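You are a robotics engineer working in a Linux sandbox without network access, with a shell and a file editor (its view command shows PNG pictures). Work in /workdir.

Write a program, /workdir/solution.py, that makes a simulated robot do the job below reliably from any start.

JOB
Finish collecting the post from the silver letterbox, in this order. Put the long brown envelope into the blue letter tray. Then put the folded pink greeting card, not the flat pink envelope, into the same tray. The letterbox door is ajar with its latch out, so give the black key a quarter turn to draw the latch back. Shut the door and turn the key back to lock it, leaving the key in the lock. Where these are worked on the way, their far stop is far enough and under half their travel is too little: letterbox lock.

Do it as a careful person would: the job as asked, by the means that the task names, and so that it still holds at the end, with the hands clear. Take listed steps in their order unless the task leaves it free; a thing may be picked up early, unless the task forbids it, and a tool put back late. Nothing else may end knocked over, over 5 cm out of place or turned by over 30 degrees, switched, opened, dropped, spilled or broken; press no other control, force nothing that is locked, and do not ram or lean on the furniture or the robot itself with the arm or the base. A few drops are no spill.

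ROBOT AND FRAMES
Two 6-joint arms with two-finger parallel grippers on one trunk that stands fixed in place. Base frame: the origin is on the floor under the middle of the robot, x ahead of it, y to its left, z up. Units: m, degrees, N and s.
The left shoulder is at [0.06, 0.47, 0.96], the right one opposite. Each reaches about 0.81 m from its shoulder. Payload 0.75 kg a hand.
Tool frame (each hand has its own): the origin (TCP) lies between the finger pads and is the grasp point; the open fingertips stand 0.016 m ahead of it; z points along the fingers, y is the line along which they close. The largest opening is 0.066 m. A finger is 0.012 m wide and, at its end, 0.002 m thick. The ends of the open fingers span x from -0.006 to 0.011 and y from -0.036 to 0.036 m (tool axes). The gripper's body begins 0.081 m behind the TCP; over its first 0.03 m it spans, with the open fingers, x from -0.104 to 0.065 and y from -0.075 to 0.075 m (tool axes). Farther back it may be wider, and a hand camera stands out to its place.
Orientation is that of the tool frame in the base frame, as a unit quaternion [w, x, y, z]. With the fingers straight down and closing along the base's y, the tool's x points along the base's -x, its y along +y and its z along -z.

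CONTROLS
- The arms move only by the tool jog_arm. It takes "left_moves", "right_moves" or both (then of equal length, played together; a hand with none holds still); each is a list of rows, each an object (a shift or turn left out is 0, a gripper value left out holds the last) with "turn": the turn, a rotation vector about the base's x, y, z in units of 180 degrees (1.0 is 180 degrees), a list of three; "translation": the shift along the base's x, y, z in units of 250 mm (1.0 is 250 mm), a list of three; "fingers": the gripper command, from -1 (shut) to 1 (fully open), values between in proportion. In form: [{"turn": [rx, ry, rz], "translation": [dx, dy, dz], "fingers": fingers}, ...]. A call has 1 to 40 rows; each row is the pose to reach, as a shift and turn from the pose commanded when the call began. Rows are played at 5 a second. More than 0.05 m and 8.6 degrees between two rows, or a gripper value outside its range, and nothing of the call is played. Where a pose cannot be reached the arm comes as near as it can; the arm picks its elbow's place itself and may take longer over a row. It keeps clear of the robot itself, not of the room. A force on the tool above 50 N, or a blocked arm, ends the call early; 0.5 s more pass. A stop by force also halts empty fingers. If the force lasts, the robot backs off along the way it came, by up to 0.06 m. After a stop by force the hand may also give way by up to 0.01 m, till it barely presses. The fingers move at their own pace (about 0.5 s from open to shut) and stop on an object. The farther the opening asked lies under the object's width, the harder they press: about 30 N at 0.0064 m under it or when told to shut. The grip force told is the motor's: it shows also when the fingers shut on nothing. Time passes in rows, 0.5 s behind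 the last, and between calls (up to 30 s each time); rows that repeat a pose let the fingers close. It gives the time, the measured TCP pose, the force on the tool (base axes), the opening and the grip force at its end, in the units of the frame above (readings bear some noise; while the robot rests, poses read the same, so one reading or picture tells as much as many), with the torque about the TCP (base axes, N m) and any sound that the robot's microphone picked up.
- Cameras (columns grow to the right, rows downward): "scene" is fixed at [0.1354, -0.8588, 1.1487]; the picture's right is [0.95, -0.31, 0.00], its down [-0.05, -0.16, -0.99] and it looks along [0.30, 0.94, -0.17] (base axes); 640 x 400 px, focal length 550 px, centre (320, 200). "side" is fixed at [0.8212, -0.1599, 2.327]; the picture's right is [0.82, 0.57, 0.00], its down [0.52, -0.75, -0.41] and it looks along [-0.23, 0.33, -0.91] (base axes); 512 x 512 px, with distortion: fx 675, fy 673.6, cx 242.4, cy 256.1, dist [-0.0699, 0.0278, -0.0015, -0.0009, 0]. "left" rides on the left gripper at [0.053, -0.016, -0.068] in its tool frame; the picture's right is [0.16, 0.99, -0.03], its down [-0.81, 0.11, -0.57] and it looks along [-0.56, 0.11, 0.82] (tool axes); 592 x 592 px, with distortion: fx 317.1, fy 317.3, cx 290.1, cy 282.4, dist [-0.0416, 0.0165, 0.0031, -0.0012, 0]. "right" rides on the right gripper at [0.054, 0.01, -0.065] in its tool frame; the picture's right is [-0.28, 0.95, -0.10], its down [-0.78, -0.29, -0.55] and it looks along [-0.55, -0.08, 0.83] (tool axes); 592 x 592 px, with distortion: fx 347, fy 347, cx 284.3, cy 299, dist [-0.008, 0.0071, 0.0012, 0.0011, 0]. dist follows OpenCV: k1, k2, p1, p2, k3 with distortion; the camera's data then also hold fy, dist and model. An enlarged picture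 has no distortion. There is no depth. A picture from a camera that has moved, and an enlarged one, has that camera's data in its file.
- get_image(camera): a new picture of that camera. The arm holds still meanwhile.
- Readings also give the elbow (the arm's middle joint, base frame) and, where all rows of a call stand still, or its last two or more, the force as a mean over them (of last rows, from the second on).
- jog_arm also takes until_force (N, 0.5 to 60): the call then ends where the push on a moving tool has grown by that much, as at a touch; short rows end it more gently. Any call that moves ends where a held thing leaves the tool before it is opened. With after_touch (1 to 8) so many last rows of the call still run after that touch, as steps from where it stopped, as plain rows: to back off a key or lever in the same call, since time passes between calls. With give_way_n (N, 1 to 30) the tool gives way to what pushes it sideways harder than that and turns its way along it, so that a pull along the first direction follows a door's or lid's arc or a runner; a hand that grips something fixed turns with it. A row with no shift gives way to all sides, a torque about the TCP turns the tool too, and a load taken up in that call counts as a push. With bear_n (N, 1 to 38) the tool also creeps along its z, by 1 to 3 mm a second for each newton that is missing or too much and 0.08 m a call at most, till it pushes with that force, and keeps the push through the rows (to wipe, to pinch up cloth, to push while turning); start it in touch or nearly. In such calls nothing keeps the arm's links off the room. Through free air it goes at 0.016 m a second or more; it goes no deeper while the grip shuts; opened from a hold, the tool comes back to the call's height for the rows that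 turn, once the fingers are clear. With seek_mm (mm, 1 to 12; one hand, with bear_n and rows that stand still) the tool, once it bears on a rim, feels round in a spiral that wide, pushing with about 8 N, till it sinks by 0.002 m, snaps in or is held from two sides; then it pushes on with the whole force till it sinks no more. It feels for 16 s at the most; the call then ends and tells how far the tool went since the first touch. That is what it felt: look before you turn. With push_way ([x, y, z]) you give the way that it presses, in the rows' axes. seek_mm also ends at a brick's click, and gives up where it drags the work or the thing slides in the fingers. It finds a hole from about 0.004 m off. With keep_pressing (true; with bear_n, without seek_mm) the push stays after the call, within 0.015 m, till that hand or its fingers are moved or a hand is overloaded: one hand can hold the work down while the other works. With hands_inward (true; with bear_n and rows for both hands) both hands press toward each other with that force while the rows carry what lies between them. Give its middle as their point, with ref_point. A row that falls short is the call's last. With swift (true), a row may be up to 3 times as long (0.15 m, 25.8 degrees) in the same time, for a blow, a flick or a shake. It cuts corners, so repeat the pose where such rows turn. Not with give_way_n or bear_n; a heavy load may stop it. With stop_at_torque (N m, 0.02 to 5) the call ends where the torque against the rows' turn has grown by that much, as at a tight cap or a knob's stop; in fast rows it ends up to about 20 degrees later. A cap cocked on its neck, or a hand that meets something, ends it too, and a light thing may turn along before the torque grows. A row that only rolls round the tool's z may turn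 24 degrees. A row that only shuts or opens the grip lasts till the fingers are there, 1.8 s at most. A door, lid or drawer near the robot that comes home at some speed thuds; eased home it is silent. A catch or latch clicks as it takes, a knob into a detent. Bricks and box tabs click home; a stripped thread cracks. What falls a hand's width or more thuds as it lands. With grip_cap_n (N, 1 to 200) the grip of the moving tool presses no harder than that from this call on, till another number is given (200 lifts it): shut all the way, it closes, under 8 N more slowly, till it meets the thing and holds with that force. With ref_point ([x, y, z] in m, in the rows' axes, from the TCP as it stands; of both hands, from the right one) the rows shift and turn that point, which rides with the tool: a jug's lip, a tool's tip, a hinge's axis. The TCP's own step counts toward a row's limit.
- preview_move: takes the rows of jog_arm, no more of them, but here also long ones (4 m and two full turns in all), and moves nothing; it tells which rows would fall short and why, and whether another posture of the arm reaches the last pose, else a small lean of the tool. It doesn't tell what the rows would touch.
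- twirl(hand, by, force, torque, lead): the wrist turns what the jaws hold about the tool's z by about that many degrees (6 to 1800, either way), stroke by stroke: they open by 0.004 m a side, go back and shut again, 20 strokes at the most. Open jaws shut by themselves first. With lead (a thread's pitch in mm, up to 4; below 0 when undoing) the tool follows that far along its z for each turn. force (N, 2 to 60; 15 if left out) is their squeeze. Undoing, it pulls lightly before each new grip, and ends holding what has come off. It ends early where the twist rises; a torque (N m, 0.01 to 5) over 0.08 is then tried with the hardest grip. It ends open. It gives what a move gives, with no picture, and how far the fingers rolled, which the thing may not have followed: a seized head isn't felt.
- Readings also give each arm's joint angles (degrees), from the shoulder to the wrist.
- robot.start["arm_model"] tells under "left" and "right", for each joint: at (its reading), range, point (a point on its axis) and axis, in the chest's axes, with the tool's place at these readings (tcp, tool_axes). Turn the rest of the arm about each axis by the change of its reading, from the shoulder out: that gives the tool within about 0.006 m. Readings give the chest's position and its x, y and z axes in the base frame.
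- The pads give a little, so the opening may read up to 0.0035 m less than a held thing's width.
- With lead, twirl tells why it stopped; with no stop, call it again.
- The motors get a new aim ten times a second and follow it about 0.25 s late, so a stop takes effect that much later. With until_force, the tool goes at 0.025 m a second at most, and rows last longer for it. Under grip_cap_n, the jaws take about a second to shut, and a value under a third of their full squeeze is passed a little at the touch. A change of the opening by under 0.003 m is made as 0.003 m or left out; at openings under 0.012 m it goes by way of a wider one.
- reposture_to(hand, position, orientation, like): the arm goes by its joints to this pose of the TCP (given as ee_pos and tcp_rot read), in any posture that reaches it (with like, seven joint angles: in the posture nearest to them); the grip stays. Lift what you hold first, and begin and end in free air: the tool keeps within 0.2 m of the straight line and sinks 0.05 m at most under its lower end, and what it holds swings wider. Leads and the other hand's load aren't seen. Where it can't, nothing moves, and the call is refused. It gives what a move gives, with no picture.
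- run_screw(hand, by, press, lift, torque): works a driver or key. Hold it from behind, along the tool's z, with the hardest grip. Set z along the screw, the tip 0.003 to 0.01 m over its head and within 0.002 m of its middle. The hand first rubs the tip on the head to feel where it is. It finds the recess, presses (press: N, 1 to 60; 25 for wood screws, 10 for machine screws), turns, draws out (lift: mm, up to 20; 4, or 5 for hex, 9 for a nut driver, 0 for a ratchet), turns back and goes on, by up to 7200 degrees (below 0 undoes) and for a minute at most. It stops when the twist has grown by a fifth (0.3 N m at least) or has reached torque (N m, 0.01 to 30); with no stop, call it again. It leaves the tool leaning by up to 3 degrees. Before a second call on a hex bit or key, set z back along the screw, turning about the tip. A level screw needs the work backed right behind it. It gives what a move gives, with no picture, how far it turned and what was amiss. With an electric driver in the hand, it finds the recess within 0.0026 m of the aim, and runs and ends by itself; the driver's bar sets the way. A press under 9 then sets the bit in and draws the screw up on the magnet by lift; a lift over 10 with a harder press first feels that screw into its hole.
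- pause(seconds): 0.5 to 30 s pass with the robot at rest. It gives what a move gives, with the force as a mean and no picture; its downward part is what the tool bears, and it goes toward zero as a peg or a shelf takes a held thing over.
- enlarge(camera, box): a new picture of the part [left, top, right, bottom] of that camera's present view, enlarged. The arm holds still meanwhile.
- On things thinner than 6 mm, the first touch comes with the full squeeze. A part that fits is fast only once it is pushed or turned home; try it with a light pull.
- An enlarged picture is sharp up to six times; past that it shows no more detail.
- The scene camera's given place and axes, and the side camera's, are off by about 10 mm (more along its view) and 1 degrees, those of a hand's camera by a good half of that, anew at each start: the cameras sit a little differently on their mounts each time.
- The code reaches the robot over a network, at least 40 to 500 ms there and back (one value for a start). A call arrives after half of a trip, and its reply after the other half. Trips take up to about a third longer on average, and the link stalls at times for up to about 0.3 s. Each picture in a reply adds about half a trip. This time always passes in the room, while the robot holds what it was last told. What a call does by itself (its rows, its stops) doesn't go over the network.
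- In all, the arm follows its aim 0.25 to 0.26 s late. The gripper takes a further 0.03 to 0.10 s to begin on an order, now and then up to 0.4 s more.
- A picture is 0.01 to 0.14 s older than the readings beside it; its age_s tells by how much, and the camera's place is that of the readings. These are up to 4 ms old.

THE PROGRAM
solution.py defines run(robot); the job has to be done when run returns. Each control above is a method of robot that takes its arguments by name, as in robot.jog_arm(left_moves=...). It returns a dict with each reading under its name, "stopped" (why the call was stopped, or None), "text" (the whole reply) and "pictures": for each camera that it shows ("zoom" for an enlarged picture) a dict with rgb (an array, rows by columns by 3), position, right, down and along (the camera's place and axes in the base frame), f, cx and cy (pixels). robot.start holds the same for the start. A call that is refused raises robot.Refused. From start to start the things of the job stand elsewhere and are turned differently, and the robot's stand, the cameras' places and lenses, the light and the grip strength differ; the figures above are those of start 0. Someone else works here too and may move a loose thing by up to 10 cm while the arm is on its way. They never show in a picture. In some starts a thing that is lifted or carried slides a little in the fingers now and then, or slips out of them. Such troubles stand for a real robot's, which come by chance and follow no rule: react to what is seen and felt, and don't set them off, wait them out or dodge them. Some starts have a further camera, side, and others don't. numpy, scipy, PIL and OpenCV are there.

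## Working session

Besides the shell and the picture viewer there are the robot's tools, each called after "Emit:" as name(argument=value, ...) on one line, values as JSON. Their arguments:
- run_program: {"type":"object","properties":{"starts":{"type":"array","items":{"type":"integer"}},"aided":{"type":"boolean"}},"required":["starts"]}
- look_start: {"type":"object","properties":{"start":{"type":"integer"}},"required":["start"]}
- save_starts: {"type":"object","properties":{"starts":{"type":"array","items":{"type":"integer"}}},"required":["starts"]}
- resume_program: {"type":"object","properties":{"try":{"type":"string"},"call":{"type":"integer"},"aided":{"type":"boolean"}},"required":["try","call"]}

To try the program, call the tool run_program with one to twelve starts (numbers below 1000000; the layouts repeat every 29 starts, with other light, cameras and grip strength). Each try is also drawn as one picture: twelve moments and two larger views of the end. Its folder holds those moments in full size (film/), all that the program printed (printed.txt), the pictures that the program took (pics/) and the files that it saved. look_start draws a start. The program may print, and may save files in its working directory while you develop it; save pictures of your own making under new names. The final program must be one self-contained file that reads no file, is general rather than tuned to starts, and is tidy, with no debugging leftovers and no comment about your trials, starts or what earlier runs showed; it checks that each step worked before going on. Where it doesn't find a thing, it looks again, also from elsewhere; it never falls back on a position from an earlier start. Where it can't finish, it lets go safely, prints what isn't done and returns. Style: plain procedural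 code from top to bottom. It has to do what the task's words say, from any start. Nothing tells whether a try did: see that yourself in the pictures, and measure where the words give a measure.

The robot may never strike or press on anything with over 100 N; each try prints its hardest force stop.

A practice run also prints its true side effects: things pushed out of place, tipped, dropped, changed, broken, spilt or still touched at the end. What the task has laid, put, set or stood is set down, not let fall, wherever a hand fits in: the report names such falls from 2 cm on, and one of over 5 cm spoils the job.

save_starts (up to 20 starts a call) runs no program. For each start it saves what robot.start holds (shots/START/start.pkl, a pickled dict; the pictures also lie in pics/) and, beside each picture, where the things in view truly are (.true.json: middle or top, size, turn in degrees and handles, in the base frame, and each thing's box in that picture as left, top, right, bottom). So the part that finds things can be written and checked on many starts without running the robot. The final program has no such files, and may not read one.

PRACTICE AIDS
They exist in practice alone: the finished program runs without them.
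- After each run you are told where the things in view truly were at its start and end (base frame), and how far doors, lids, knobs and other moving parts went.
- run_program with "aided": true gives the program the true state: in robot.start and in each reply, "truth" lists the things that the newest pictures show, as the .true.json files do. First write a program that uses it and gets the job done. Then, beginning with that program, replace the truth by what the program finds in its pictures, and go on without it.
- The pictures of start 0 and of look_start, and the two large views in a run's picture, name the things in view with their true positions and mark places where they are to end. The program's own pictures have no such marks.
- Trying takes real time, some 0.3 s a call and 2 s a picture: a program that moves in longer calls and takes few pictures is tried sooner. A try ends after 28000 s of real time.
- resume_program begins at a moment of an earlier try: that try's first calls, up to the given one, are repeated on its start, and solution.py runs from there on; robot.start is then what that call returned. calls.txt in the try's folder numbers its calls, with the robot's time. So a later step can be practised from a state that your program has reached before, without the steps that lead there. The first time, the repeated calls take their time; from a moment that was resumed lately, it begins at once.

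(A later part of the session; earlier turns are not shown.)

Emit:
run_program(starts=[6084,6085,6086,6087,6088,6089,6090,6091,6092,6093,6094,6095])

```text
start 6084: the program ran to its end; ended at 222 s after 120 calls; force stops 0; side effects: none; picture: runs/081_start6084/film.png
truly, at the start (base frame, m): brown envelope middle [0.667, 0.157, 1.08], turned -89.0 degrees; in tray middle [0.421, 0.373, 0.801], turned 6.0 degrees; greeting card middle [0.303, -0.191, 0.846], turned 76.0 degrees; letterbox lock middle [0.548, 0.061, 0.919], turned to 0.0 degrees (shut 0.0, open 90.0); letterbox door middle [0.57, 0.13, 0.914], turned to 25.0 degrees (shut 0.0, open 112.0); black key middle [0.536, 0.076, 0.919], turned -24.0 degrees
truly, at the end (base frame, m): brown envelope middle [0.415, 0.352, 0.771], turned -100.0 degrees; in tray middle [0.421, 0.373, 0.801], turned 6.0 degrees; greeting card middle [0.442, 0.326, 0.801], turned 67.0 degrees; letterbox lock middle [0.623, 0.051, 0.919], turned to 0.0 degrees (shut 0.0, open 90.0); letterbox door middle [0.612, 0.122, 0.914], turned to 0.2 degrees (shut 0.0, open 112.0)
truly, parts that move: letterbox lock turns from 0 (shut) to 90 (open) degrees: 0 at the start, 0 to 90 on the way, 0 at the end; letterbox door turns from 0 (shut) to 112 (open) degrees: 25 at the start, -0 to 25 on the way, 0.2 at the end

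start 6085: the program ran to its end; ended at 381 s after 161 calls; force stops 0; side effects: none; picture: runs/081_start6085/film.png
truly, at the start (base frame, m): brown envelope middle [0.664, -0.078, 0.95], turned -92.0 degrees; in tray middle [0.525, 0.284, 0.706], turned 85.0 degrees; greeting card middle [0.304, -0.286, 0.745], turned 95.0 degrees; letterbox lock middle [0.555, -0.154, 0.809], turned to 0.0 degrees (shut 0.0, open 90.0); letterbox door middle [0.578, -0.095, 0.805], turned to 25.0 degrees (shut 0.0, open 112.0); black key middle [0.546, -0.14, 0.809], turned -27.0 degrees
truly, at the end (base frame, m): brown envelope middle [0.563, 0.286, 0.679], turned -5.0 degrees; in tray middle [0.525, 0.284, 0.706], turned 85.0 degrees; greeting card middle [0.574, 0.285, 0.706], turned -88.0 degrees; letterbox lock middle [0.629, -0.168, 0.809], turned to 0.0 degrees (shut 0.0, open 90.0); letterbox door middle [0.62, -0.106, 0.805], turned to 0.0 degrees (shut 0.0, open 112.0)
truly, parts that move: letterbox lock turns from 0 (shut) to 90 (open) degrees: 0 at the start, 0 to 90 on the way, 0 at the end; letterbox door turns from 0 (shut) to 112 (open) degrees: 25 at the start, -0 to 25 on the way, 0 at the end; cabinet door turns from 0 (shut) to 115 (open) degrees: 0 at the start, 0 to 0 on the way, 0 at the end

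start 6086: the program ran to its end; ended at 278 s after 143 calls; force stops 0; side effects: none; picture: runs/081_start6086/film.png
truly, at the start (base frame, m): brown envelope middle [0.67, -0.081, 0.939], turned -85.0 degrees; in tray middle [0.582, 0.216, 0.696], turned -152.0 degrees; greeting card middle [0.446, -0.282, 0.735], turned 81.0 degrees; letterbox lock middle [0.572, -0.168, 0.799], turned to 0.0 degrees (shut 0.0, open 90.0); letterbox door middle [0.587, -0.107, 0.795], turned to 25.0 degrees (shut 0.0, open 112.0); black key middle [0.561, -0.156, 0.799], turned -20.0 degrees; letterbox middle [0.663, -0.108, 0.802], turned -85.0 degrees
truly, at the end (base frame, m): brown envelope middle [0.593, 0.179, 0.67], turned -76.0 degrees; in tray middle [0.582, 0.216, 0.696], turned -152.0 degrees; greeting card middle [0.588, 0.203, 0.697], turned -151.0 degrees; letterbox lock middle [0.647, -0.178, 0.799], turned to 0.1 degrees (shut 0.0, open 90.0); letterbox door middle [0.631, -0.117, 0.795], turned to 0.1 degrees (shut 0.0, open 112.0)
truly, parts that move: letterbox lock turns from 0 (shut) to 90 (open) degrees: 0 at the start, 0 to 90 on the way, 0.1 at the end; letterbox door turns from 0 (shut) to 112 (open) degrees: 25 at the start, -0 to 25 on the way, 0.1 at the end

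start 6087: the program ran to its end; ended at 255 s after 116 calls; force stops 0; side effects: none; picture: runs/081_start6087/film.png
truly, at the start (base frame, m): brown envelope middle [0.636, -0.134, 0.948], turned -93.0 degrees; in tray middle [0.516, 0.169, 0.702], turned 178.0 degrees; greeting card middle [0.369, -0.207, 0.741], turned 25.0 degrees; letterbox lock middle [0.525, -0.207, 0.806], turned to 0.0 degrees (shut 0.0, open 90.0); letterbox door middle [0.549, -0.149, 0.801], turned to 25.0 degrees (shut 0.0, open 112.0); black key middle [0.515, -0.194, 0.806], turned -28.0 degrees
truly, at the end (base frame, m): brown envelope middle [0.524, 0.164, 0.675], turned -104.0 degrees; in tray middle [0.516, 0.169, 0.702], turned 178.0 degrees; greeting card middle [0.486, 0.18, 0.702], turned 93.0 degrees; letterbox lock middle [0.6, -0.226, 0.806], turned to 0.0 degrees (shut 0.0, open 90.0); letterbox door middle [0.593, -0.163, 0.801], turned to -0.0 degrees (shut 0.0, open 112.0)
truly, parts that move: letterbox lock turns from 0 (shut) to 90 (open) degrees: 0 at the start, 0 to 90 on the way, 0 at the end; letterbox door turns from 0 (shut) to 112 (open) degrees: 25 at the start, -0 to 25 on the way, -0 at the end

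start 6088: the program ran to its end; ended at 286 s after 132 calls; force stops 0; side effects: none; picture: runs/081_start6088/film.png
truly, at the start (base frame, m): brown envelope middle [0.448, 0.499, 0.957], turned -46.0 degrees; in tray middle [0.153, 0.638, 0.71], turned 79.0 degrees; greeting card middle [0.493, 0.233, 0.75], turned 78.0 degrees; letterbox lock middle [0.426, 0.368, 0.815], turned to 0.0 degrees (shut 0.0, open 90.0); letterbox door middle [0.4, 0.425, 0.81], turned to 25.0 degrees (shut 0.0, open 112.0); black key middle [0.41, 0.37, 0.815], turned 19.0 degrees; letterbox middle [0.46, 0.473, 0.818], turned -46.0 degrees
truly, at the end (base frame, m): brown envelope middle [0.111, 0.679, 0.684], turned 170.0 degrees; in tray middle [0.153, 0.638, 0.71], turned 79.0 degrees; greeting card middle [0.109, 0.616, 0.711], turned -10.0 degrees; letterbox lock middle [0.48, 0.404, 0.815], turned to 0.1 degrees (shut 0.0, open 90.0); letterbox door middle [0.431, 0.444, 0.81], turned to 0.0 degrees (shut 0.0, open 112.0); letterbox middle [0.461, 0.474, 0.818], turned -45.0 degrees
truly, parts that move: letterbox lock turns from 0 (shut) to 90 (open) degrees: 0 at the start, 0 to 90 on the way, 0.1 at the end; letterbox door turns from 0 (shut) to 112 (open) degrees: 25 at the start, -0 to 25 on the way, 0 at the end; letter scale tare button slides from 0 (shut) to 2 (open) mm: -0 at the start, -0 to -0 on the way, -0 at the end

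start 6089: the program ran to its end; ended at 317 s after 160 calls; force stops 0; side effects: none; picture: runs/081_start6089/film.png
truly, at the start (base frame, m): brown envelope middle [0.621, -0.247, 1.051], turned -135.0 degrees; in tray middle [0.657, 0.212, 0.779], turned -4.0 degrees; greeting card middle [0.336, -0.13, 0.823], turned -110.0 degrees; letterbox lock middle [0.474, -0.228, 0.894], turned to 0.0 degrees (shut 0.0, open 90.0); letterbox door middle [0.537, -0.197, 0.889], turned to 25.0 degrees (shut 0.0, open 112.0); desk lamp middle [0.061, -0.842, 0.978], turned -135.0 degrees; desk lamp plug middle [0.338, -0.943, 0.912], turned -135.0 degrees; letter scale tare button middle [0.171, -0.744, 0.764], slid to -0.0 (shut 0.0, open 0.002); letter scale middle [0.271, -0.764, 0.754], turned -135.0 degrees; pink envelope middle [0.105, -0.627, 0.745], turned -47.0 degrees; ink pad middle [0.284, -0.532, 0.753], turned -117.0 degrees
truly, at the end (base frame, m): brown envelope middle [0.67, 0.244, 0.749], turned 71.0 degrees; in tray middle [0.657, 0.212, 0.779], turned -4.0 degrees; greeting card middle [0.621, 0.147, 0.779], turned -24.0 degrees; letterbox door middle [0.562, -0.23, 0.889], turned to -0.0 degrees (shut 0.0, open 112.0)
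truly, parts that move: letterbox lock turns from 0 (shut) to 90 (open) degrees: 0 at the start, 0 to 90 on the way, 0 at the end; letterbox door turns from 0 (shut) to 112 (open) degrees: 25 at the start, -0 to 25.1 on the way, -0 at the end; letter scale tare button slides from 0 (shut) to 2 (open) mm: -0 at the start, -0 to -0 on the way, -0 at the end

start 6090: the program ran to its end; ended at 219 s after 113 calls; force stops 0; side effects: none; picture: runs/081_start6090/film.png
truly, at the start (base frame, m): brown envelope middle [0.563, 0.387, 0.968], turned -44.0 degrees; in tray middle [0.408, 0.649, 0.718], turned 127.0 degrees; greeting card middle [0.487, 0.051, 0.758], turned 110.0 degrees; letterbox lock middle [0.546, 0.252, 0.824], turned to 0.0 degrees (shut 0.0, open 90.0); letterbox door middle [0.517, 0.31, 0.819], turned to 25.0 degrees (shut 0.0, open 112.0); black key middle [0.529, 0.254, 0.824], turned 21.0 degrees
truly, at the end (base frame, m): brown envelope middle [0.439, 0.678, 0.691], turned 33.0 degrees; in tray middle [0.408, 0.649, 0.718], turned 127.0 degrees; greeting card middle [0.44, 0.651, 0.718], turned -75.0 degrees; letterbox lock middle [0.6, 0.291, 0.824], turned to 0.1 degrees (shut 0.0, open 90.0); letterbox door middle [0.548, 0.33, 0.819], turned to 0.0 degrees (shut 0.0, open 112.0)
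truly, parts that move: letterbox lock turns from 0 (shut) to 90 (open) degrees: 0 at the start, 0 to 90 on the way, 0.1 at the end; letterbox door turns from 0 (shut) to 112 (open) degrees: 25 at the start, -0 to 25 on the way, 0 at the end

start 6091: the program ran to its end; ended at 330 s after 144 calls; force stops 0; side effects: none; picture: runs/081_start6091/film.png
truly, at the start (base frame, m): brown envelope middle [0.663, -0.139, 1.042], turned -96.0 degrees; in tray middle [0.472, 0.233, 0.773], turned 60.0 degrees; greeting card middle [0.385, -0.302, 0.816], turned -13.0 degrees; letterbox lock middle [0.538, -0.216, 0.887], turned to 0.0 degrees (shut 0.0, open 90.0); letterbox door middle [0.567, -0.153, 0.882], turned to 25.0 degrees (shut 0.0, open 112.0); black key middle [0.528, -0.2, 0.887], turned -31.0 degrees
truly, at the end (base frame, m): brown envelope middle [0.516, 0.246, 0.744], turned -27.0 degrees; in tray middle [0.472, 0.233, 0.773], turned 60.0 degrees; greeting card middle [0.435, 0.225, 0.774], turned 44.0 degrees; letterbox lock middle [0.618, -0.236, 0.887], turned to 0.0 degrees (shut 0.0, open 90.0); letterbox door middle [0.613, -0.166, 0.882], turned to 0.0 degrees (shut 0.0, open 112.0)
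truly, parts that move: letterbox lock turns from 0 (shut) to 90 (open) degrees: 0 at the start, 0 to 90 on the way, 0 at the end; letterbox door turns from 0 (shut) to 112 (open) degrees: 25 at the start, -0 to 25 on the way, 0 at the end

start 6092: the program ran to its end; ended at 340 s after 137 calls; force stops 0; side effects: none; picture: runs/081_start6092/film.png
truly, at the start (base frame, m): brown envelope middle [0.435, 0.487, 0.975], turned -48.0 degrees; in tray middle [0.148, 0.662, 0.725], turned 143.0 degrees; greeting card middle [0.309, 0.054, 0.765], turned -91.0 degrees; letterbox lock middle [0.408, 0.354, 0.831], turned to 0.0 degrees (shut 0.0, open 90.0); letterbox door middle [0.383, 0.413, 0.826], turned to 25.0 degrees (shut 0.0, open 112.0)
truly, at the end (base frame, m): brown envelope middle [0.101, 0.661, 0.698], turned -135.0 degrees; in tray middle [0.151, 0.667, 0.725], turned 143.0 degrees; greeting card middle [0.122, 0.625, 0.725], turned -33.0 degrees; letterbox lock middle [0.47, 0.392, 0.831], turned to 0.1 degrees (shut 0.0, open 90.0); letterbox door middle [0.42, 0.433, 0.826], turned to 0.0 degrees (shut 0.0, open 112.0); letterbox middle [0.45, 0.463, 0.834], turned -45.0 degrees; black key middle [0.454, 0.387, 0.831], turned 44.0 degrees
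truly, parts that move: letterbox lock turns from 0 (shut) to 90 (open) degrees: 0 at the start, 0 to 90 on the way, 0.1 at the end; letterbox door turns from 0 (shut) to 112 (open) degrees: 25 at the start, -0 to 25 on the way, 0 at the end

start 6093: the program ran to its end; ended at 254 s after 126 calls; force stops 0; side effects: none; picture: runs/081_start6093/film.png
truly, at the start (base frame, m): brown envelope middle [0.361, 0.642, 1.054], turned -41.0 degrees; in tray middle [0.08, 0.86, 0.785], turned 129.0 degrees; greeting card middle [0.458, 0.184, 0.828], turned -38.0 degrees; letterbox lock middle [0.353, 0.496, 0.899], turned to 0.0 degrees (shut 0.0, open 90.0); letterbox door middle [0.318, 0.556, 0.894], turned to 25.0 degrees (shut 0.0, open 112.0); black key middle [0.335, 0.496, 0.899], turned 24.0 degrees; letterbox middle [0.378, 0.614, 0.902], turned -41.0 degrees
truly, at the end (base frame, m): brown envelope middle [0.116, 0.881, 0.756], turned 23.0 degrees; in tray middle [0.08, 0.86, 0.785], turned 129.0 degrees; greeting card middle [0.077, 0.869, 0.785], turned -34.0 degrees; letterbox lock middle [0.416, 0.544, 0.899], turned to 0.0 degrees (shut 0.0, open 90.0); letterbox door middle [0.356, 0.58, 0.894], turned to 0.0 degrees (shut 0.0, open 112.0); black key middle [0.4, 0.536, 0.899], turned 52.0 degrees; letterbox middle [0.384, 0.616, 0.902], turned -37.0 degrees
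truly, parts that move: letterbox lock turns from 0 (shut) to 90 (open) degrees: 0 at the start, 0 to 90 on the way, 0 at the end; letterbox door turns from 0 (shut) to 112 (open) degrees: 25 at the start, -0 to 25 on the way, 0 at the end; letter scale tare button slides from 0 (shut) to 2 (open) mm: -0 at the start, -0 to -0 on the way, -0 at the end; top drawer slides from 0 (shut) to 393 (open) mm: 0 at the start, 0 to 0 on the way, 0 at the end

start 6094: the program ran to its end; ended at 270 s after 131 calls; force stops 0; side effects: none; picture: runs/081_start6094/film.png
truly, at the start (base frame, m): brown envelope middle [0.651, 0.073, 0.984], turned -88.0 degrees; in tray middle [0.555, 0.415, 0.731], turned 137.0 degrees; greeting card middle [0.47, -0.213, 0.772], turned 75.0 degrees; letterbox lock middle [0.544, -0.013, 0.838], turned to 0.0 degrees (shut 0.0, open 90.0); letterbox door middle [0.563, 0.05, 0.833], turned to 25.0 degrees (shut 0.0, open 112.0); black key middle [0.533, 0.001, 0.838], turned -23.0 degrees
truly, at the end (base frame, m): brown envelope middle [0.595, 0.419, 0.704], turned 52.0 degrees; in tray middle [0.56, 0.417, 0.731], turned 137.0 degrees; greeting card middle [0.588, 0.412, 0.731], turned -121.0 degrees; letterbox lock middle [0.617, -0.02, 0.838], turned to 0.0 degrees (shut 0.0, open 90.0); letterbox door middle [0.6, 0.043, 0.833], turned to 0.2 degrees (shut 0.0, open 112.0)
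truly, parts that move: letterbox lock turns from 0 (shut) to 90 (open) degrees: 0 at the start, 0 to 90 on the way, 0 at the end; letterbox door turns from 0 (shut) to 112 (open) degrees: 25 at the start, -0 to 25 on the way, 0.2 at the end

start 6095: the program ran to its end; ended at 360 s after 170 calls; force stops 0; side effects: none; picture: runs/081_start6095/film.png
truly, at the start (base frame, m): brown envelope middle [0.66, 0.051, 0.965], turned -87.0 degrees; in tray middle [0.394, 0.347, 0.715], turned -154.0 degrees; greeting card middle [0.489, -0.204, 0.755], turned 130.0 degrees; letterbox lock middle [0.556, -0.035, 0.821], turned to 0.0 degrees (shut 0.0, open 90.0); letterbox door middle [0.574, 0.027, 0.816], turned to 25.0 degrees (shut 0.0, open 112.0); black key middle [0.545, -0.023, 0.821], turned -22.0 degrees
truly, at the end (base frame, m): brown envelope middle [0.397, 0.35, 0.688], turned -80.0 degrees; in tray middle [0.394, 0.347, 0.715], turned -154.0 degrees; greeting card middle [0.392, 0.296, 0.716], turned 6.0 degrees; letterbox lock middle [0.633, -0.04, 0.821], turned to 0.1 degrees (shut 0.0, open 90.0); letterbox door middle [0.612, 0.02, 0.816], turned to 0.0 degrees (shut 0.0, open 112.0)
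truly, parts that move: letterbox lock turns from 0 (shut) to 90 (open) degrees: 0 at the start, 0 to 90 on the way, 0.1 at the end; letterbox door turns from 0 (shut) to 112 (open) degrees: 25 at the start, -0 to 25 on the way, 0 at the end
```

```bash
cd /workdir && cat > dev/yaw.py <<'E'
# python3 dev/yaw.py "start envYaw lockx locky doorx doory; ..."
import sys,numpy as np
for r in sys.argv[1].split(';'):
    s,y,lx,ly,dx,dy=map(float,r.split()); print(int(s),round(np.degrees(np.arctan2(ly-dy,lx-dx))-y-6),end=' | ')
print()
E
python3 dev/yaw.py "6084 -89 .623 .051 .612 .122; 6085 -92 .629 -.168 .62 -.106; 6086 -85 .647 -.178 .631 -.117; 6087 -93 .6 -.226 .593 -.163; 6088 -46 .48 .404 .431 .444; 6090 -44 .6 .291 .548 .33; 6091 -96 .618 -.236 .613 -.166; 6092 -48 .47 .392 .42 .433; 6093 -41 .416 .544 .356 .58; 6094 -88 .617 -.02 .6 .043; 6095 -87 .633 -.04 .612 .02"; cat runs/081_start*/printed.txt | head
cat > dev/ends.py <<'E'
# last hand picture of the box (key in?) and of the tray for each start of a run
import sys,glob,cv2,numpy as np
T=[]
for d in sorted(glob.glob(f'/workdir/runs/{sys.argv[1]}_start*')):
    P=sorted(glob.glob(d+'/pics/*.png')); a=cv2.resize(cv2.imread(P[-2]),(380,380),interpolation=cv2.INTER_AREA)
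    cv2.putText(a,d[-4:],(5,22),0,.7,(0,0,255),2); T.append(a)
T+=[0*T[0]]*(-len(T)%4)
cv2.imwrite('/workdir/tmp/ends.png',np.vstack([np.hstack(T[i:i+4]) for i in range(0,len(T),4)]))
E
python3 dev/ends.py 081; ls runs/081_start6089/pics | tail -4
```

```text
6084 2 | 6085 4 | 6086 4 | 6087 3 | 6088 1 | 6090 1 | 6091 4 | 6092 3 | 6093 4 | 6094 7 | 6095 10 | 
182_right.json
182_right.png
187_right.json
187_right.png
```

View /workdir/runs/081_start6089/film.png

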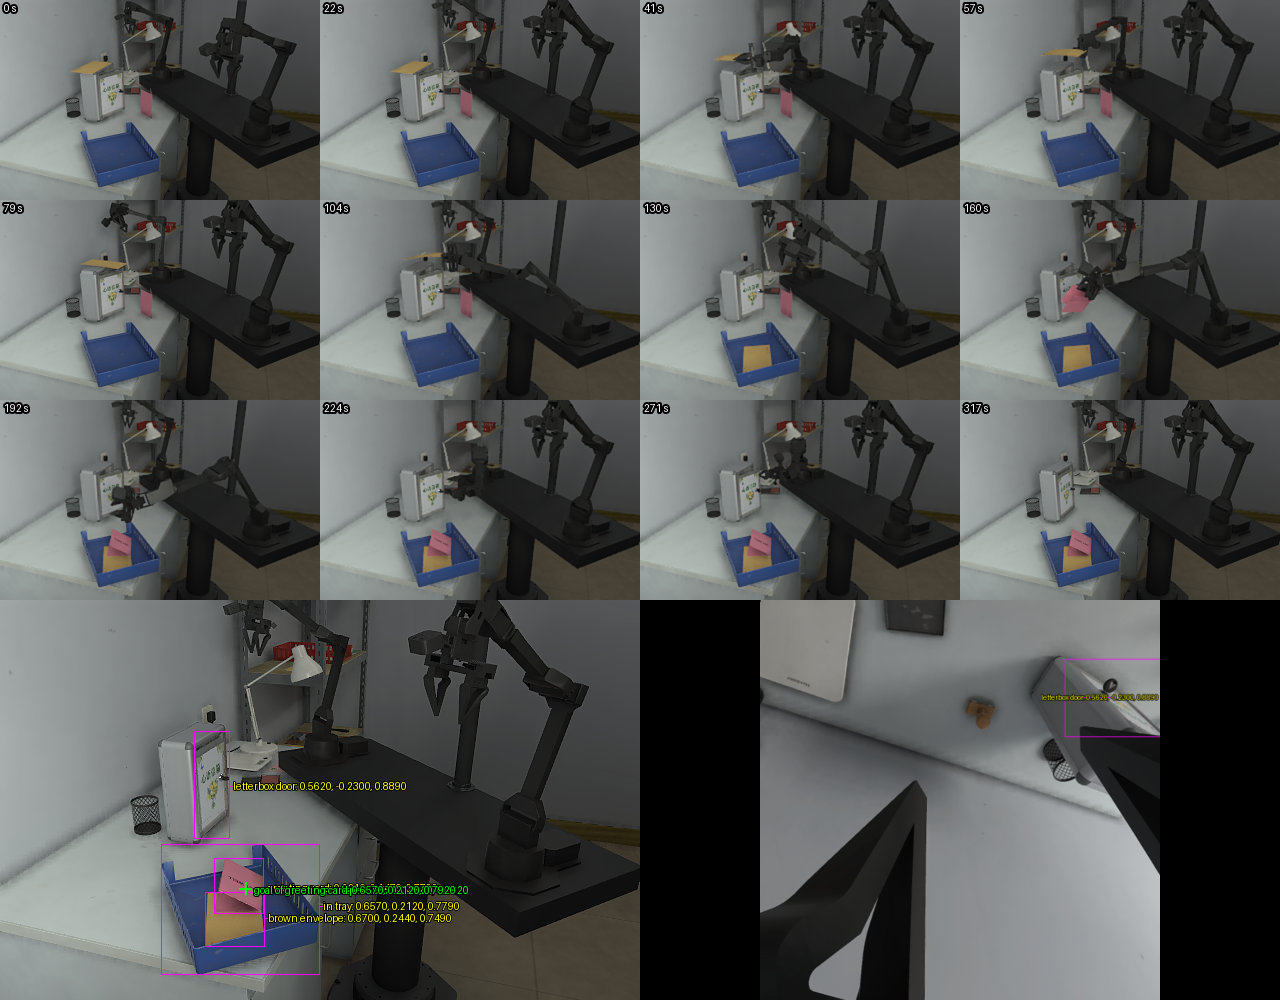

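View /workdir/tmp/ends.png

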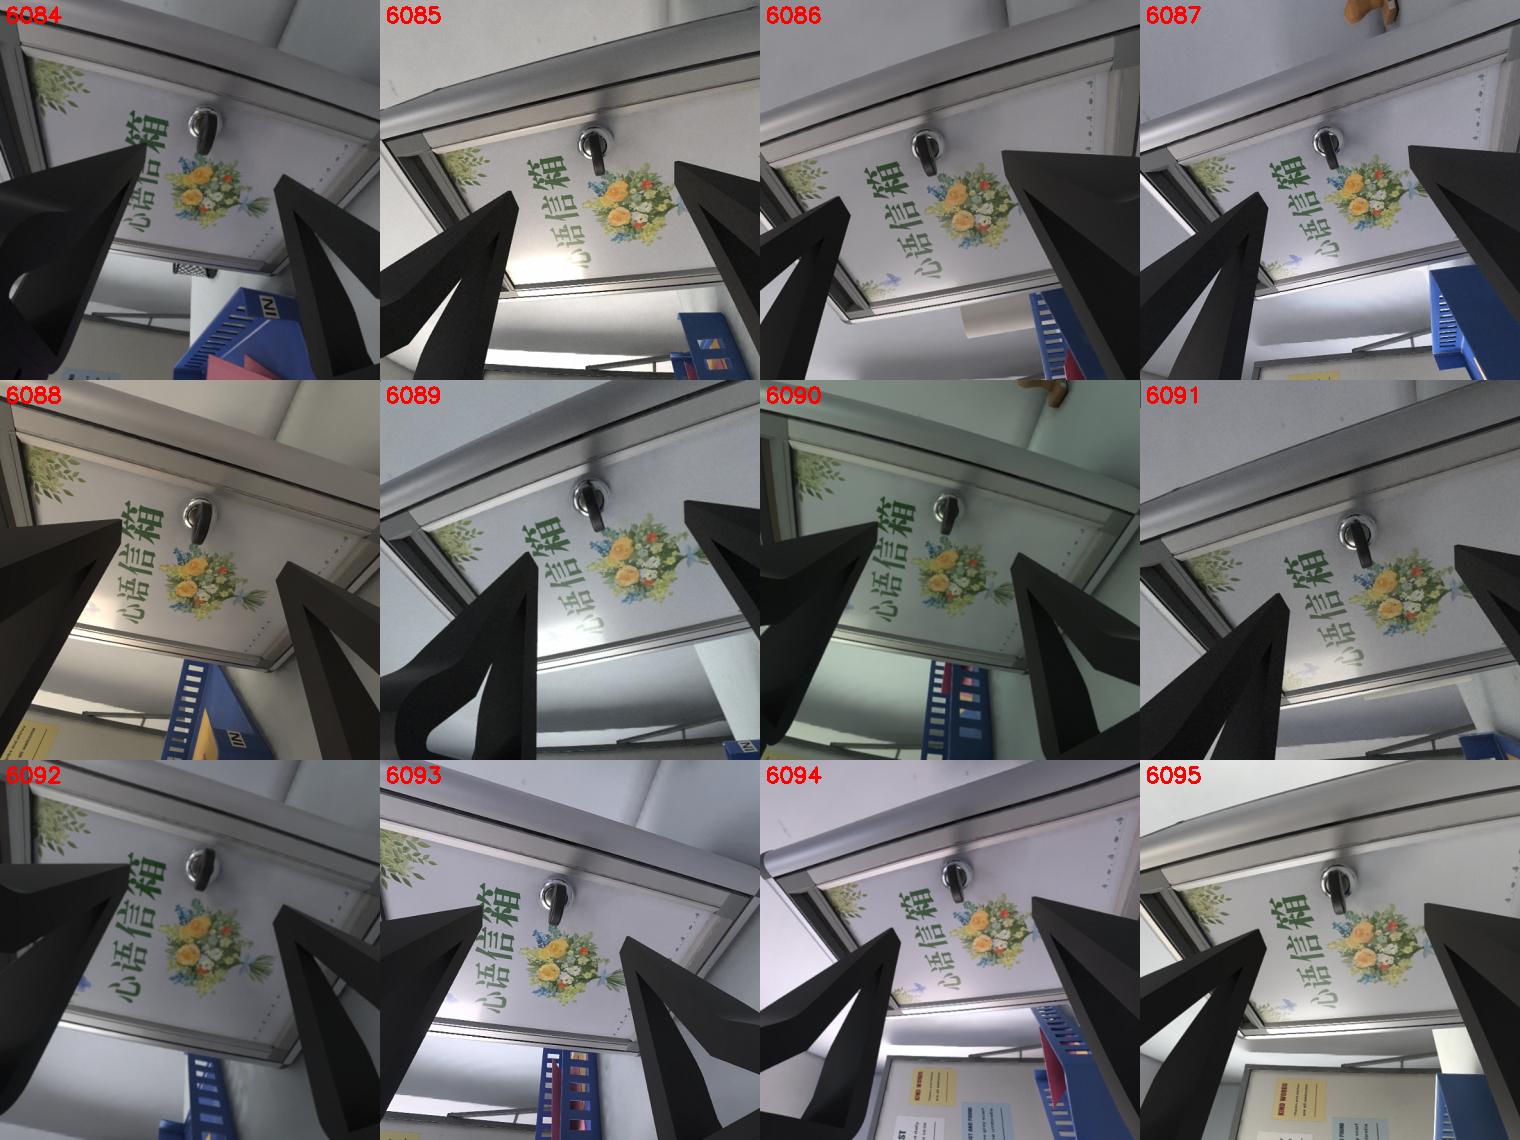

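Emit:
run_program(starts=[6096,6097,6098,6099,6100,6101,6102,6103,6104,6105,6106,6107])

```text
start 6096: the program ran to its end; ended at 242 s after 121 calls; force stops 0; side effects: none; picture: runs/082_start6096/film.png
truly, at the start (base frame, m): brown envelope middle [0.506, -0.494, 0.988], turned -141.0 degrees; in tray middle [0.652, -0.117, 0.734], turned 48.0 degrees; greeting card middle [0.263, -0.233, 0.775], turned -168.0 degrees; letterbox lock middle [0.372, -0.462, 0.842], turned to 0.0 degrees (shut 0.0, open 90.0); letterbox door middle [0.433, -0.439, 0.837], turned to 25.0 degrees (shut 0.0, open 112.0); black key middle [0.376, -0.445, 0.842], turned -76.0 degrees; letterbox middle [0.477, -0.505, 0.845], turned -141.0 degrees
truly, at the end (base frame, m): brown envelope middle [0.672, -0.15, 0.707], turned -60.0 degrees; in tray middle [0.652, -0.117, 0.734], turned 48.0 degrees; greeting card middle [0.67, -0.105, 0.735], turned 92.0 degrees; letterbox door middle [0.454, -0.474, 0.837], turned to 0.1 degrees (shut 0.0, open 112.0); black key middle [0.405, -0.505, 0.842], turned -50.0 degrees; letterbox middle [0.483, -0.506, 0.845], turned -138.0 degrees
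truly, parts that move: letterbox lock turns from 0 (shut) to 90 (open) degrees: 0 at the start, 0 to 90 on the way, 0.1 at the end; letterbox door turns from 0 (shut) to 112 (open) degrees: 25 at the start, -0 to 25 on the way, 0.1 at the end

start 6097: the program ran to its end; ended at 309 s after 166 calls; force stops 0; side effects: none; picture: runs/082_start6097/film.png
truly, at the start (base frame, m): brown envelope middle [0.617, 0.094, 0.929], turned -85.0 degrees; in tray middle [0.424, 0.383, 0.69], turned -68.0 degrees; greeting card middle [0.399, -0.038, 0.728], turned -110.0 degrees; letterbox lock middle [0.521, 0.008, 0.792], turned to 0.0 degrees (shut 0.0, open 90.0); letterbox door middle [0.536, 0.068, 0.787], turned to 25.0 degrees (shut 0.0, open 112.0); black key middle [0.51, 0.019, 0.791], turned -20.0 degrees; letterbox middle [0.611, 0.068, 0.795], turned -85.0 degrees
truly, at the end (base frame, m): brown envelope middle [0.467, 0.401, 0.664], turned 21.0 degrees; in tray middle [0.424, 0.383, 0.69], turned -68.0 degrees; greeting card middle [0.473, 0.372, 0.691], turned 101.0 degrees; letterbox lock middle [0.587, -0.006, 0.792], turned to 0.1 degrees (shut 0.0, open 90.0); letterbox door middle [0.572, 0.054, 0.787], turned to 0.2 degrees (shut 0.0, open 112.0)
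truly, parts that move: letterbox lock turns from 0 (shut) to 90 (open) degrees: 0 at the start, 0 to 90 on the way, 0.1 at the end; letterbox door turns from 0 (shut) to 112 (open) degrees: 25 at the start, -0 to 25 on the way, 0.2 at the end

start 6098: the program ran to its end; ended at 299 s after 144 calls; force stops 0; side effects: none; picture: runs/082_start6098/film.png
truly, at the start (base frame, m): brown envelope middle [0.627, 0.026, 0.953], turned -89.0 degrees; in tray middle [0.432, 0.325, 0.71], turned 92.0 degrees; greeting card middle [0.384, -0.348, 0.749], turned -126.0 degrees; letterbox lock middle [0.523, -0.055, 0.813], turned to 0.0 degrees (shut 0.0, open 90.0); letterbox door middle [0.542, 0.005, 0.808], turned to 25.0 degrees (shut 0.0, open 112.0); black key middle [0.512, -0.042, 0.813], turned -24.0 degrees; letterbox middle [0.618, -0.001, 0.816], turned -89.0 degrees
truly, at the end (base frame, m): brown envelope middle [0.465, 0.32, 0.684], turned 1.0 degrees; in tray middle [0.432, 0.325, 0.71], turned 92.0 degrees; greeting card middle [0.473, 0.332, 0.71], turned -76.0 degrees; letterbox lock middle [0.591, -0.061, 0.813], turned to 0.1 degrees (shut 0.0, open 90.0); letterbox door middle [0.579, 0.001, 0.808], turned to 0.2 degrees (shut 0.0, open 112.0)
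truly, parts that move: letterbox lock turns from 0 (shut) to 90 (open) degrees: 0 at the start, 0 to 90 on the way, 0.1 at the end; letterbox door turns from 0 (shut) to 112 (open) degrees: 25 at the start, -0 to 25 on the way, 0.2 at the end

start 6099: the program ran to its end; ended at 305 s after 125 calls; force stops 0; side effects: none; picture: runs/082_start6099/film.png
truly, at the start (base frame, m): brown envelope middle [0.626, 0.03, 0.943], turned -90.0 degrees; in tray middle [0.419, 0.305, 0.701], turned -82.0 degrees; greeting card middle [0.412, -0.146, 0.74], turned -32.0 degrees; letterbox lock middle [0.521, -0.048, 0.804], turned to 0.0 degrees (shut 0.0, open 90.0); letterbox door middle [0.542, 0.011, 0.799], turned to 25.0 degrees (shut 0.0, open 112.0); black key middle [0.511, -0.035, 0.803], turned -25.0 degrees; letterbox middle [0.617, 0.004, 0.806], turned -90.0 degrees
truly, at the end (base frame, m): brown envelope middle [0.424, 0.29, 0.675], turned 11.0 degrees; in tray middle [0.419, 0.305, 0.701], turned -82.0 degrees; greeting card middle [0.456, 0.335, 0.701], turned -41.0 degrees; letterbox lock middle [0.591, -0.062, 0.804], turned to 0.1 degrees (shut 0.0, open 90.0); letterbox door middle [0.582, 0.0, 0.799], turned to 0.2 degrees (shut 0.0, open 112.0)
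truly, parts that move: letterbox lock turns from 0 (shut) to 90 (open) degrees: 0 at the start, 0 to 90 on the way, 0.1 at the end; letterbox door turns from 0 (shut) to 112 (open) degrees: 25 at the start, -0 to 25 on the way, 0.2 at the end; cabinet door turns from 0 (shut) to 115 (open) degrees: 0 at the start, 0 to 0 on the way, 0 at the end

start 6100: the program ran to its end; ended at 269 s after 124 calls; force stops 0; side effects: none; picture: runs/082_start6100/film.png
truly, at the start (base frame, m): brown envelope middle [0.483, 0.452, 0.94], turned -50.0 degrees; in tray middle [0.161, 0.649, 0.7], turned 159.0 degrees; greeting card middle [0.267, 0.201, 0.738], turned -93.0 degrees; letterbox lock middle [0.454, 0.326, 0.802], turned to 0.0 degrees (shut 0.0, open 90.0); letterbox door middle [0.431, 0.384, 0.797], turned to 25.0 degrees (shut 0.0, open 112.0); black key middle [0.438, 0.329, 0.801], turned 15.0 degrees; letterbox middle [0.493, 0.426, 0.805], turned -50.0 degrees
truly, at the end (base frame, m): brown envelope middle [0.142, 0.605, 0.674], turned -111.0 degrees; in tray middle [0.161, 0.649, 0.7], turned 159.0 degrees; greeting card middle [0.127, 0.604, 0.7], turned 141.0 degrees; letterbox lock middle [0.508, 0.358, 0.802], turned to 0.1 degrees (shut 0.0, open 90.0); letterbox door middle [0.462, 0.4, 0.797], turned to 0.0 degrees (shut 0.0, open 112.0)
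truly, parts that move: letterbox lock turns from 0 (shut) to 90 (open) degrees: 0 at the start, 0 to 90 on the way, 0.1 at the end; letterbox door turns from 0 (shut) to 112 (open) degrees: 25 at the start, -0 to 25 on the way, 0 at the end

start 6101: the program ran to its end; ended at 298 s after 130 calls; force stops 0; side effects: none; picture: runs/082_start6101/film.png
truly, at the start (base frame, m): brown envelope middle [0.451, 0.504, 0.971], turned -46.0 degrees; in tray middle [0.126, 0.671, 0.722], turned 59.0 degrees; greeting card middle [0.302, 0.224, 0.762], turned -99.0 degrees; letterbox lock middle [0.429, 0.371, 0.828], turned to 0.0 degrees (shut 0.0, open 90.0); letterbox door middle [0.402, 0.429, 0.823], turned to 25.0 degrees (shut 0.0, open 112.0); black key middle [0.413, 0.373, 0.828], turned 19.0 degrees; letterbox middle [0.463, 0.478, 0.831], turned -46.0 degrees
truly, at the end (base frame, m): brown envelope middle [0.159, 0.675, 0.695], turned -38.0 degrees; in tray middle [0.126, 0.671, 0.722], turned 59.0 degrees; greeting card middle [0.12, 0.672, 0.723], turned 66.0 degrees; letterbox lock middle [0.489, 0.407, 0.828], turned to 0.0 degrees (shut 0.0, open 90.0); letterbox door middle [0.438, 0.446, 0.823], turned to -0.0 degrees (shut 0.0, open 112.0); letterbox middle [0.468, 0.477, 0.831], turned -44.0 degrees; black key middle [0.473, 0.401, 0.828], turned 48.0 degrees
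truly, parts that move: letterbox lock turns from 0 (shut) to 90 (open) degrees: 0 at the start, 0 to 90 on the way, 0 at the end; letterbox door turns from 0 (shut) to 112 (open) degrees: 25 at the start, -0 to 25 on the way, -0 at the end

start 6102: the program ran to its end; ended at 350 s after 156 calls; force stops 0; side effects: none; picture: runs/082_start6102/film.png
truly, at the start (base frame, m): brown envelope middle [0.62, 0.008, 0.933], turned -96.0 degrees; in tray middle [0.55, 0.315, 0.693], turned -94.0 degrees; greeting card middle [0.499, -0.248, 0.732], turned 95.0 degrees; letterbox lock middle [0.509, -0.059, 0.795], turned to 0.0 degrees (shut 0.0, open 90.0); letterbox door middle [0.535, -0.003, 0.79], turned to 25.0 degrees (shut 0.0, open 112.0); black key middle [0.5, -0.045, 0.795], turned -31.0 degrees; letterbox middle [0.609, -0.017, 0.798], turned -96.0 degrees
truly, at the end (base frame, m): brown envelope middle [0.584, 0.305, 0.667], turned -6.0 degrees; in tray middle [0.55, 0.315, 0.693], turned -94.0 degrees; greeting card middle [0.559, 0.304, 0.694], turned 80.0 degrees; letterbox lock middle [0.578, -0.072, 0.795], turned to 0.1 degrees (shut 0.0, open 90.0); letterbox door middle [0.569, -0.011, 0.79], turned to 0.2 degrees (shut 0.0, open 112.0)
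truly, parts that move: letterbox lock turns from 0 (shut) to 90 (open) degrees: 0 at the start, 0 to 90 on the way, 0.1 at the end; letterbox door turns from 0 (shut) to 112 (open) degrees: 25 at the start, -0 to 25.1 on the way, 0.2 at the end; letter scale tare button slides from 0 (shut) to 2 (open) mm: -0 at the start, -0 to -0 on the way, -0 at the end

start 6103: the program ran to its end; ended at 333 s after 155 calls; force stops 0; side effects: none; picture: runs/082_start6103/film.png
truly, at the start (base frame, m): brown envelope middle [0.636, 0.046, 0.986], turned -89.0 degrees; in tray middle [0.453, 0.402, 0.732], turned 167.0 degrees; greeting card middle [0.251, -0.246, 0.773], turned -144.0 degrees; letterbox lock middle [0.527, -0.038, 0.84], turned to 0.0 degrees (shut 0.0, open 90.0); letterbox door middle [0.548, 0.024, 0.835], turned to 25.0 degrees (shut 0.0, open 112.0); black key middle [0.516, -0.025, 0.839], turned -24.0 degrees
truly, at the end (base frame, m): brown envelope middle [0.449, 0.357, 0.705], turned -102.0 degrees; in tray middle [0.454, 0.402, 0.732], turned 167.0 degrees; greeting card middle [0.429, 0.403, 0.733], turned -34.0 degrees; letterbox lock middle [0.604, -0.053, 0.84], turned to 0.1 degrees (shut 0.0, open 90.0); letterbox door middle [0.589, 0.011, 0.835], turned to 0.1 degrees (shut 0.0, open 112.0)
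truly, parts that move: letterbox lock turns from 0 (shut) to 90 (open) degrees: 0 at the start, 0 to 90 on the way, 0.1 at the end; letterbox door turns from 0 (shut) to 112 (open) degrees: 25 at the start, -0 to 25 on the way, 0.1 at the end

start 6104: the program ran to its end; ended at 327 s after 152 calls; force stops 0; side effects: none; picture: runs/082_start6104/film.png
truly, at the start (base frame, m): brown envelope middle [0.622, 0.107, 0.967], turned -85.0 degrees; in tray middle [0.454, 0.379, 0.716], turned -21.0 degrees; greeting card middle [0.312, -0.049, 0.756], turned -119.0 degrees; letterbox lock middle [0.521, 0.016, 0.822], turned to 0.0 degrees (shut 0.0, open 90.0); letterbox door middle [0.537, 0.079, 0.817], turned to 25.0 degrees (shut 0.0, open 112.0); black key middle [0.51, 0.028, 0.822], turned -20.0 degrees
truly, at the end (base frame, m): brown envelope middle [0.466, 0.395, 0.689], turned 68.0 degrees; in tray middle [0.454, 0.379, 0.716], turned -21.0 degrees; greeting card middle [0.458, 0.399, 0.716], turned -14.0 degrees; letterbox lock middle [0.593, 0.011, 0.822], turned to 0.1 degrees (shut 0.0, open 90.0); letterbox door middle [0.575, 0.074, 0.817], turned to 0.1 degrees (shut 0.0, open 112.0)
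truly, parts that move: letterbox lock turns from 0 (shut) to 90 (open) degrees: 0 at the start, 0 to 90 on the way, 0.1 at the end; letterbox door turns from 0 (shut) to 112 (open) degrees: 25 at the start, -0 to 25 on the way, 0.1 at the end

start 6105: the program ran to its end; ended at 302 s after 145 calls; force stops 0; side effects: none; picture: runs/082_start6105/film.png
truly, at the start (base frame, m): brown envelope middle [0.622, -0.025, 0.935], turned -94.0 degrees; in tray middle [0.609, 0.284, 0.692], turned 17.0 degrees; greeting card middle [0.394, -0.35, 0.731], turned -87.0 degrees; letterbox lock middle [0.512, -0.096, 0.795], turned to 0.0 degrees (shut 0.0, open 90.0); letterbox door middle [0.536, -0.038, 0.79], turned to 25.0 degrees (shut 0.0, open 112.0); black key middle [0.502, -0.082, 0.795], turned -29.0 degrees; letterbox middle [0.611, -0.051, 0.798], turned -94.0 degrees
truly, at the end (base frame, m): brown envelope middle [0.624, 0.249, 0.666], turned -73.0 degrees; in tray middle [0.609, 0.284, 0.692], turned 17.0 degrees; greeting card middle [0.581, 0.304, 0.692], turned -154.0 degrees; letterbox lock middle [0.581, -0.11, 0.795], turned to 0.0 degrees (shut 0.0, open 90.0); letterbox door middle [0.572, -0.048, 0.79], turned to -0.0 degrees (shut 0.0, open 112.0)
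truly, parts that move: letterbox lock turns from 0 (shut) to 90 (open) degrees: 0 at the start, 0 to 90 on the way, 0 at the end; letterbox door turns from 0 (shut) to 112 (open) degrees: 25 at the start, -0 to 25 on the way, -0 at the end; letter scale tare button slides from 0 (shut) to 2 (open) mm: -0 at the start, -0 to -0 on the way, -0 at the end

start 6106: the program ran to its end; ended at 419 s after 157 calls; force stops 0; side effects: none; picture: runs/082_start6106/film.png
truly, at the start (base frame, m): brown envelope middle [0.462, 0.457, 0.961], turned -47.0 degrees; in tray middle [0.18, 0.657, 0.712], turned -161.0 degrees; greeting card middle [0.444, 0.121, 0.751], turned -46.0 degrees; letterbox door middle [0.412, 0.383, 0.812], turned to 25.0 degrees (shut 0.0, open 112.0); black key middle [0.421, 0.327, 0.817], turned 18.0 degrees; letterbox middle [0.474, 0.43, 0.82], turned -47.0 degrees
truly, at the end (base frame, m): brown envelope middle [0.224, 0.634, 0.685], turned -71.0 degrees; in tray middle [0.18, 0.657, 0.712], turned -161.0 degrees; greeting card middle [0.177, 0.695, 0.712], turned -178.0 degrees; letterbox lock middle [0.472, 0.356, 0.817], turned to 0.5 degrees (shut 0.0, open 90.0); letterbox door middle [0.42, 0.394, 0.812], turned to 0.1 degrees (shut 0.0, open 112.0); letterbox middle [0.449, 0.426, 0.82], turned -42.0 degrees
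truly, parts that move: letterbox door turns from 0 (shut) to 112 (open) degrees: 25 at the start, -0 to 25 on the way, 0.1 at the end; letterbox lock turns from 0 (shut) to 90 (open) degrees: 0 at the start, 0 to 90 on the way, 0.5 at the end

start 6107: the program ran to its end; ended at 277 s after 125 calls; force stops 0; side effects: none; picture: runs/082_start6107/film.png
truly, at the start (base frame, m): brown envelope middle [0.65, 0.167, 1.058], turned -85.0 degrees; in tray middle [0.621, 0.439, 0.784], turned -103.0 degrees; greeting card middle [0.349, -0.098, 0.829], turned -117.0 degrees; letterbox lock middle [0.541, 0.066, 0.9], turned to 0.0 degrees (shut 0.0, open 90.0); letterbox door middle [0.558, 0.135, 0.895], turned to 25.0 degrees (shut 0.0, open 112.0); black key middle [0.528, 0.079, 0.9], turned -20.0 degrees; letterbox middle [0.643, 0.134, 0.904], turned -85.0 degrees
truly, at the end (base frame, m): brown envelope middle [0.633, 0.47, 0.755], turned -12.0 degrees; in tray middle [0.621, 0.439, 0.784], turned -103.0 degrees; greeting card middle [0.627, 0.427, 0.785], turned 74.0 degrees; letterbox lock middle [0.614, 0.059, 0.9], turned to 0.0 degrees (shut 0.0, open 90.0); letterbox door middle [0.599, 0.128, 0.895], turned to 0.0 degrees (shut 0.0, open 112.0)
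truly, parts that move: letterbox lock turns from 0 (shut) to 90 (open) degrees: 0 at the start, 0 to 90 on the way, 0 at the end; letterbox door turns from 0 (shut) to 112 (open) degrees: 25 at the start, -0 to 25 on the way, 0 at the end
```

```bash
cd /workdir && python3 dev/yaw.py "6097 -85 .587 -.006 .572 .054; 6098 -89 .591 -.061 .579 .001; 6099 -90 .591 -.062 .582 0; 6100 -50 .508 .358 .462 .4; 6102 -96 .578 -.072 .569 -.011; 6103 -89 .604 -.053 .589 .011; 6104 -85 .593 .011 .575 .074; 6105 -94 .581 -.11 .572 -.048; 6107 -85 .614 .059 .599 .128"; cat runs/082_start*/printed.txt | head; python3 dev/ends.py 082
```

```text
6097 3 | 6098 4 | 6099 2 | 6100 2 | 6102 8 | 6103 6 | 6104 5 | 6105 6 | 6107 1 | 
```

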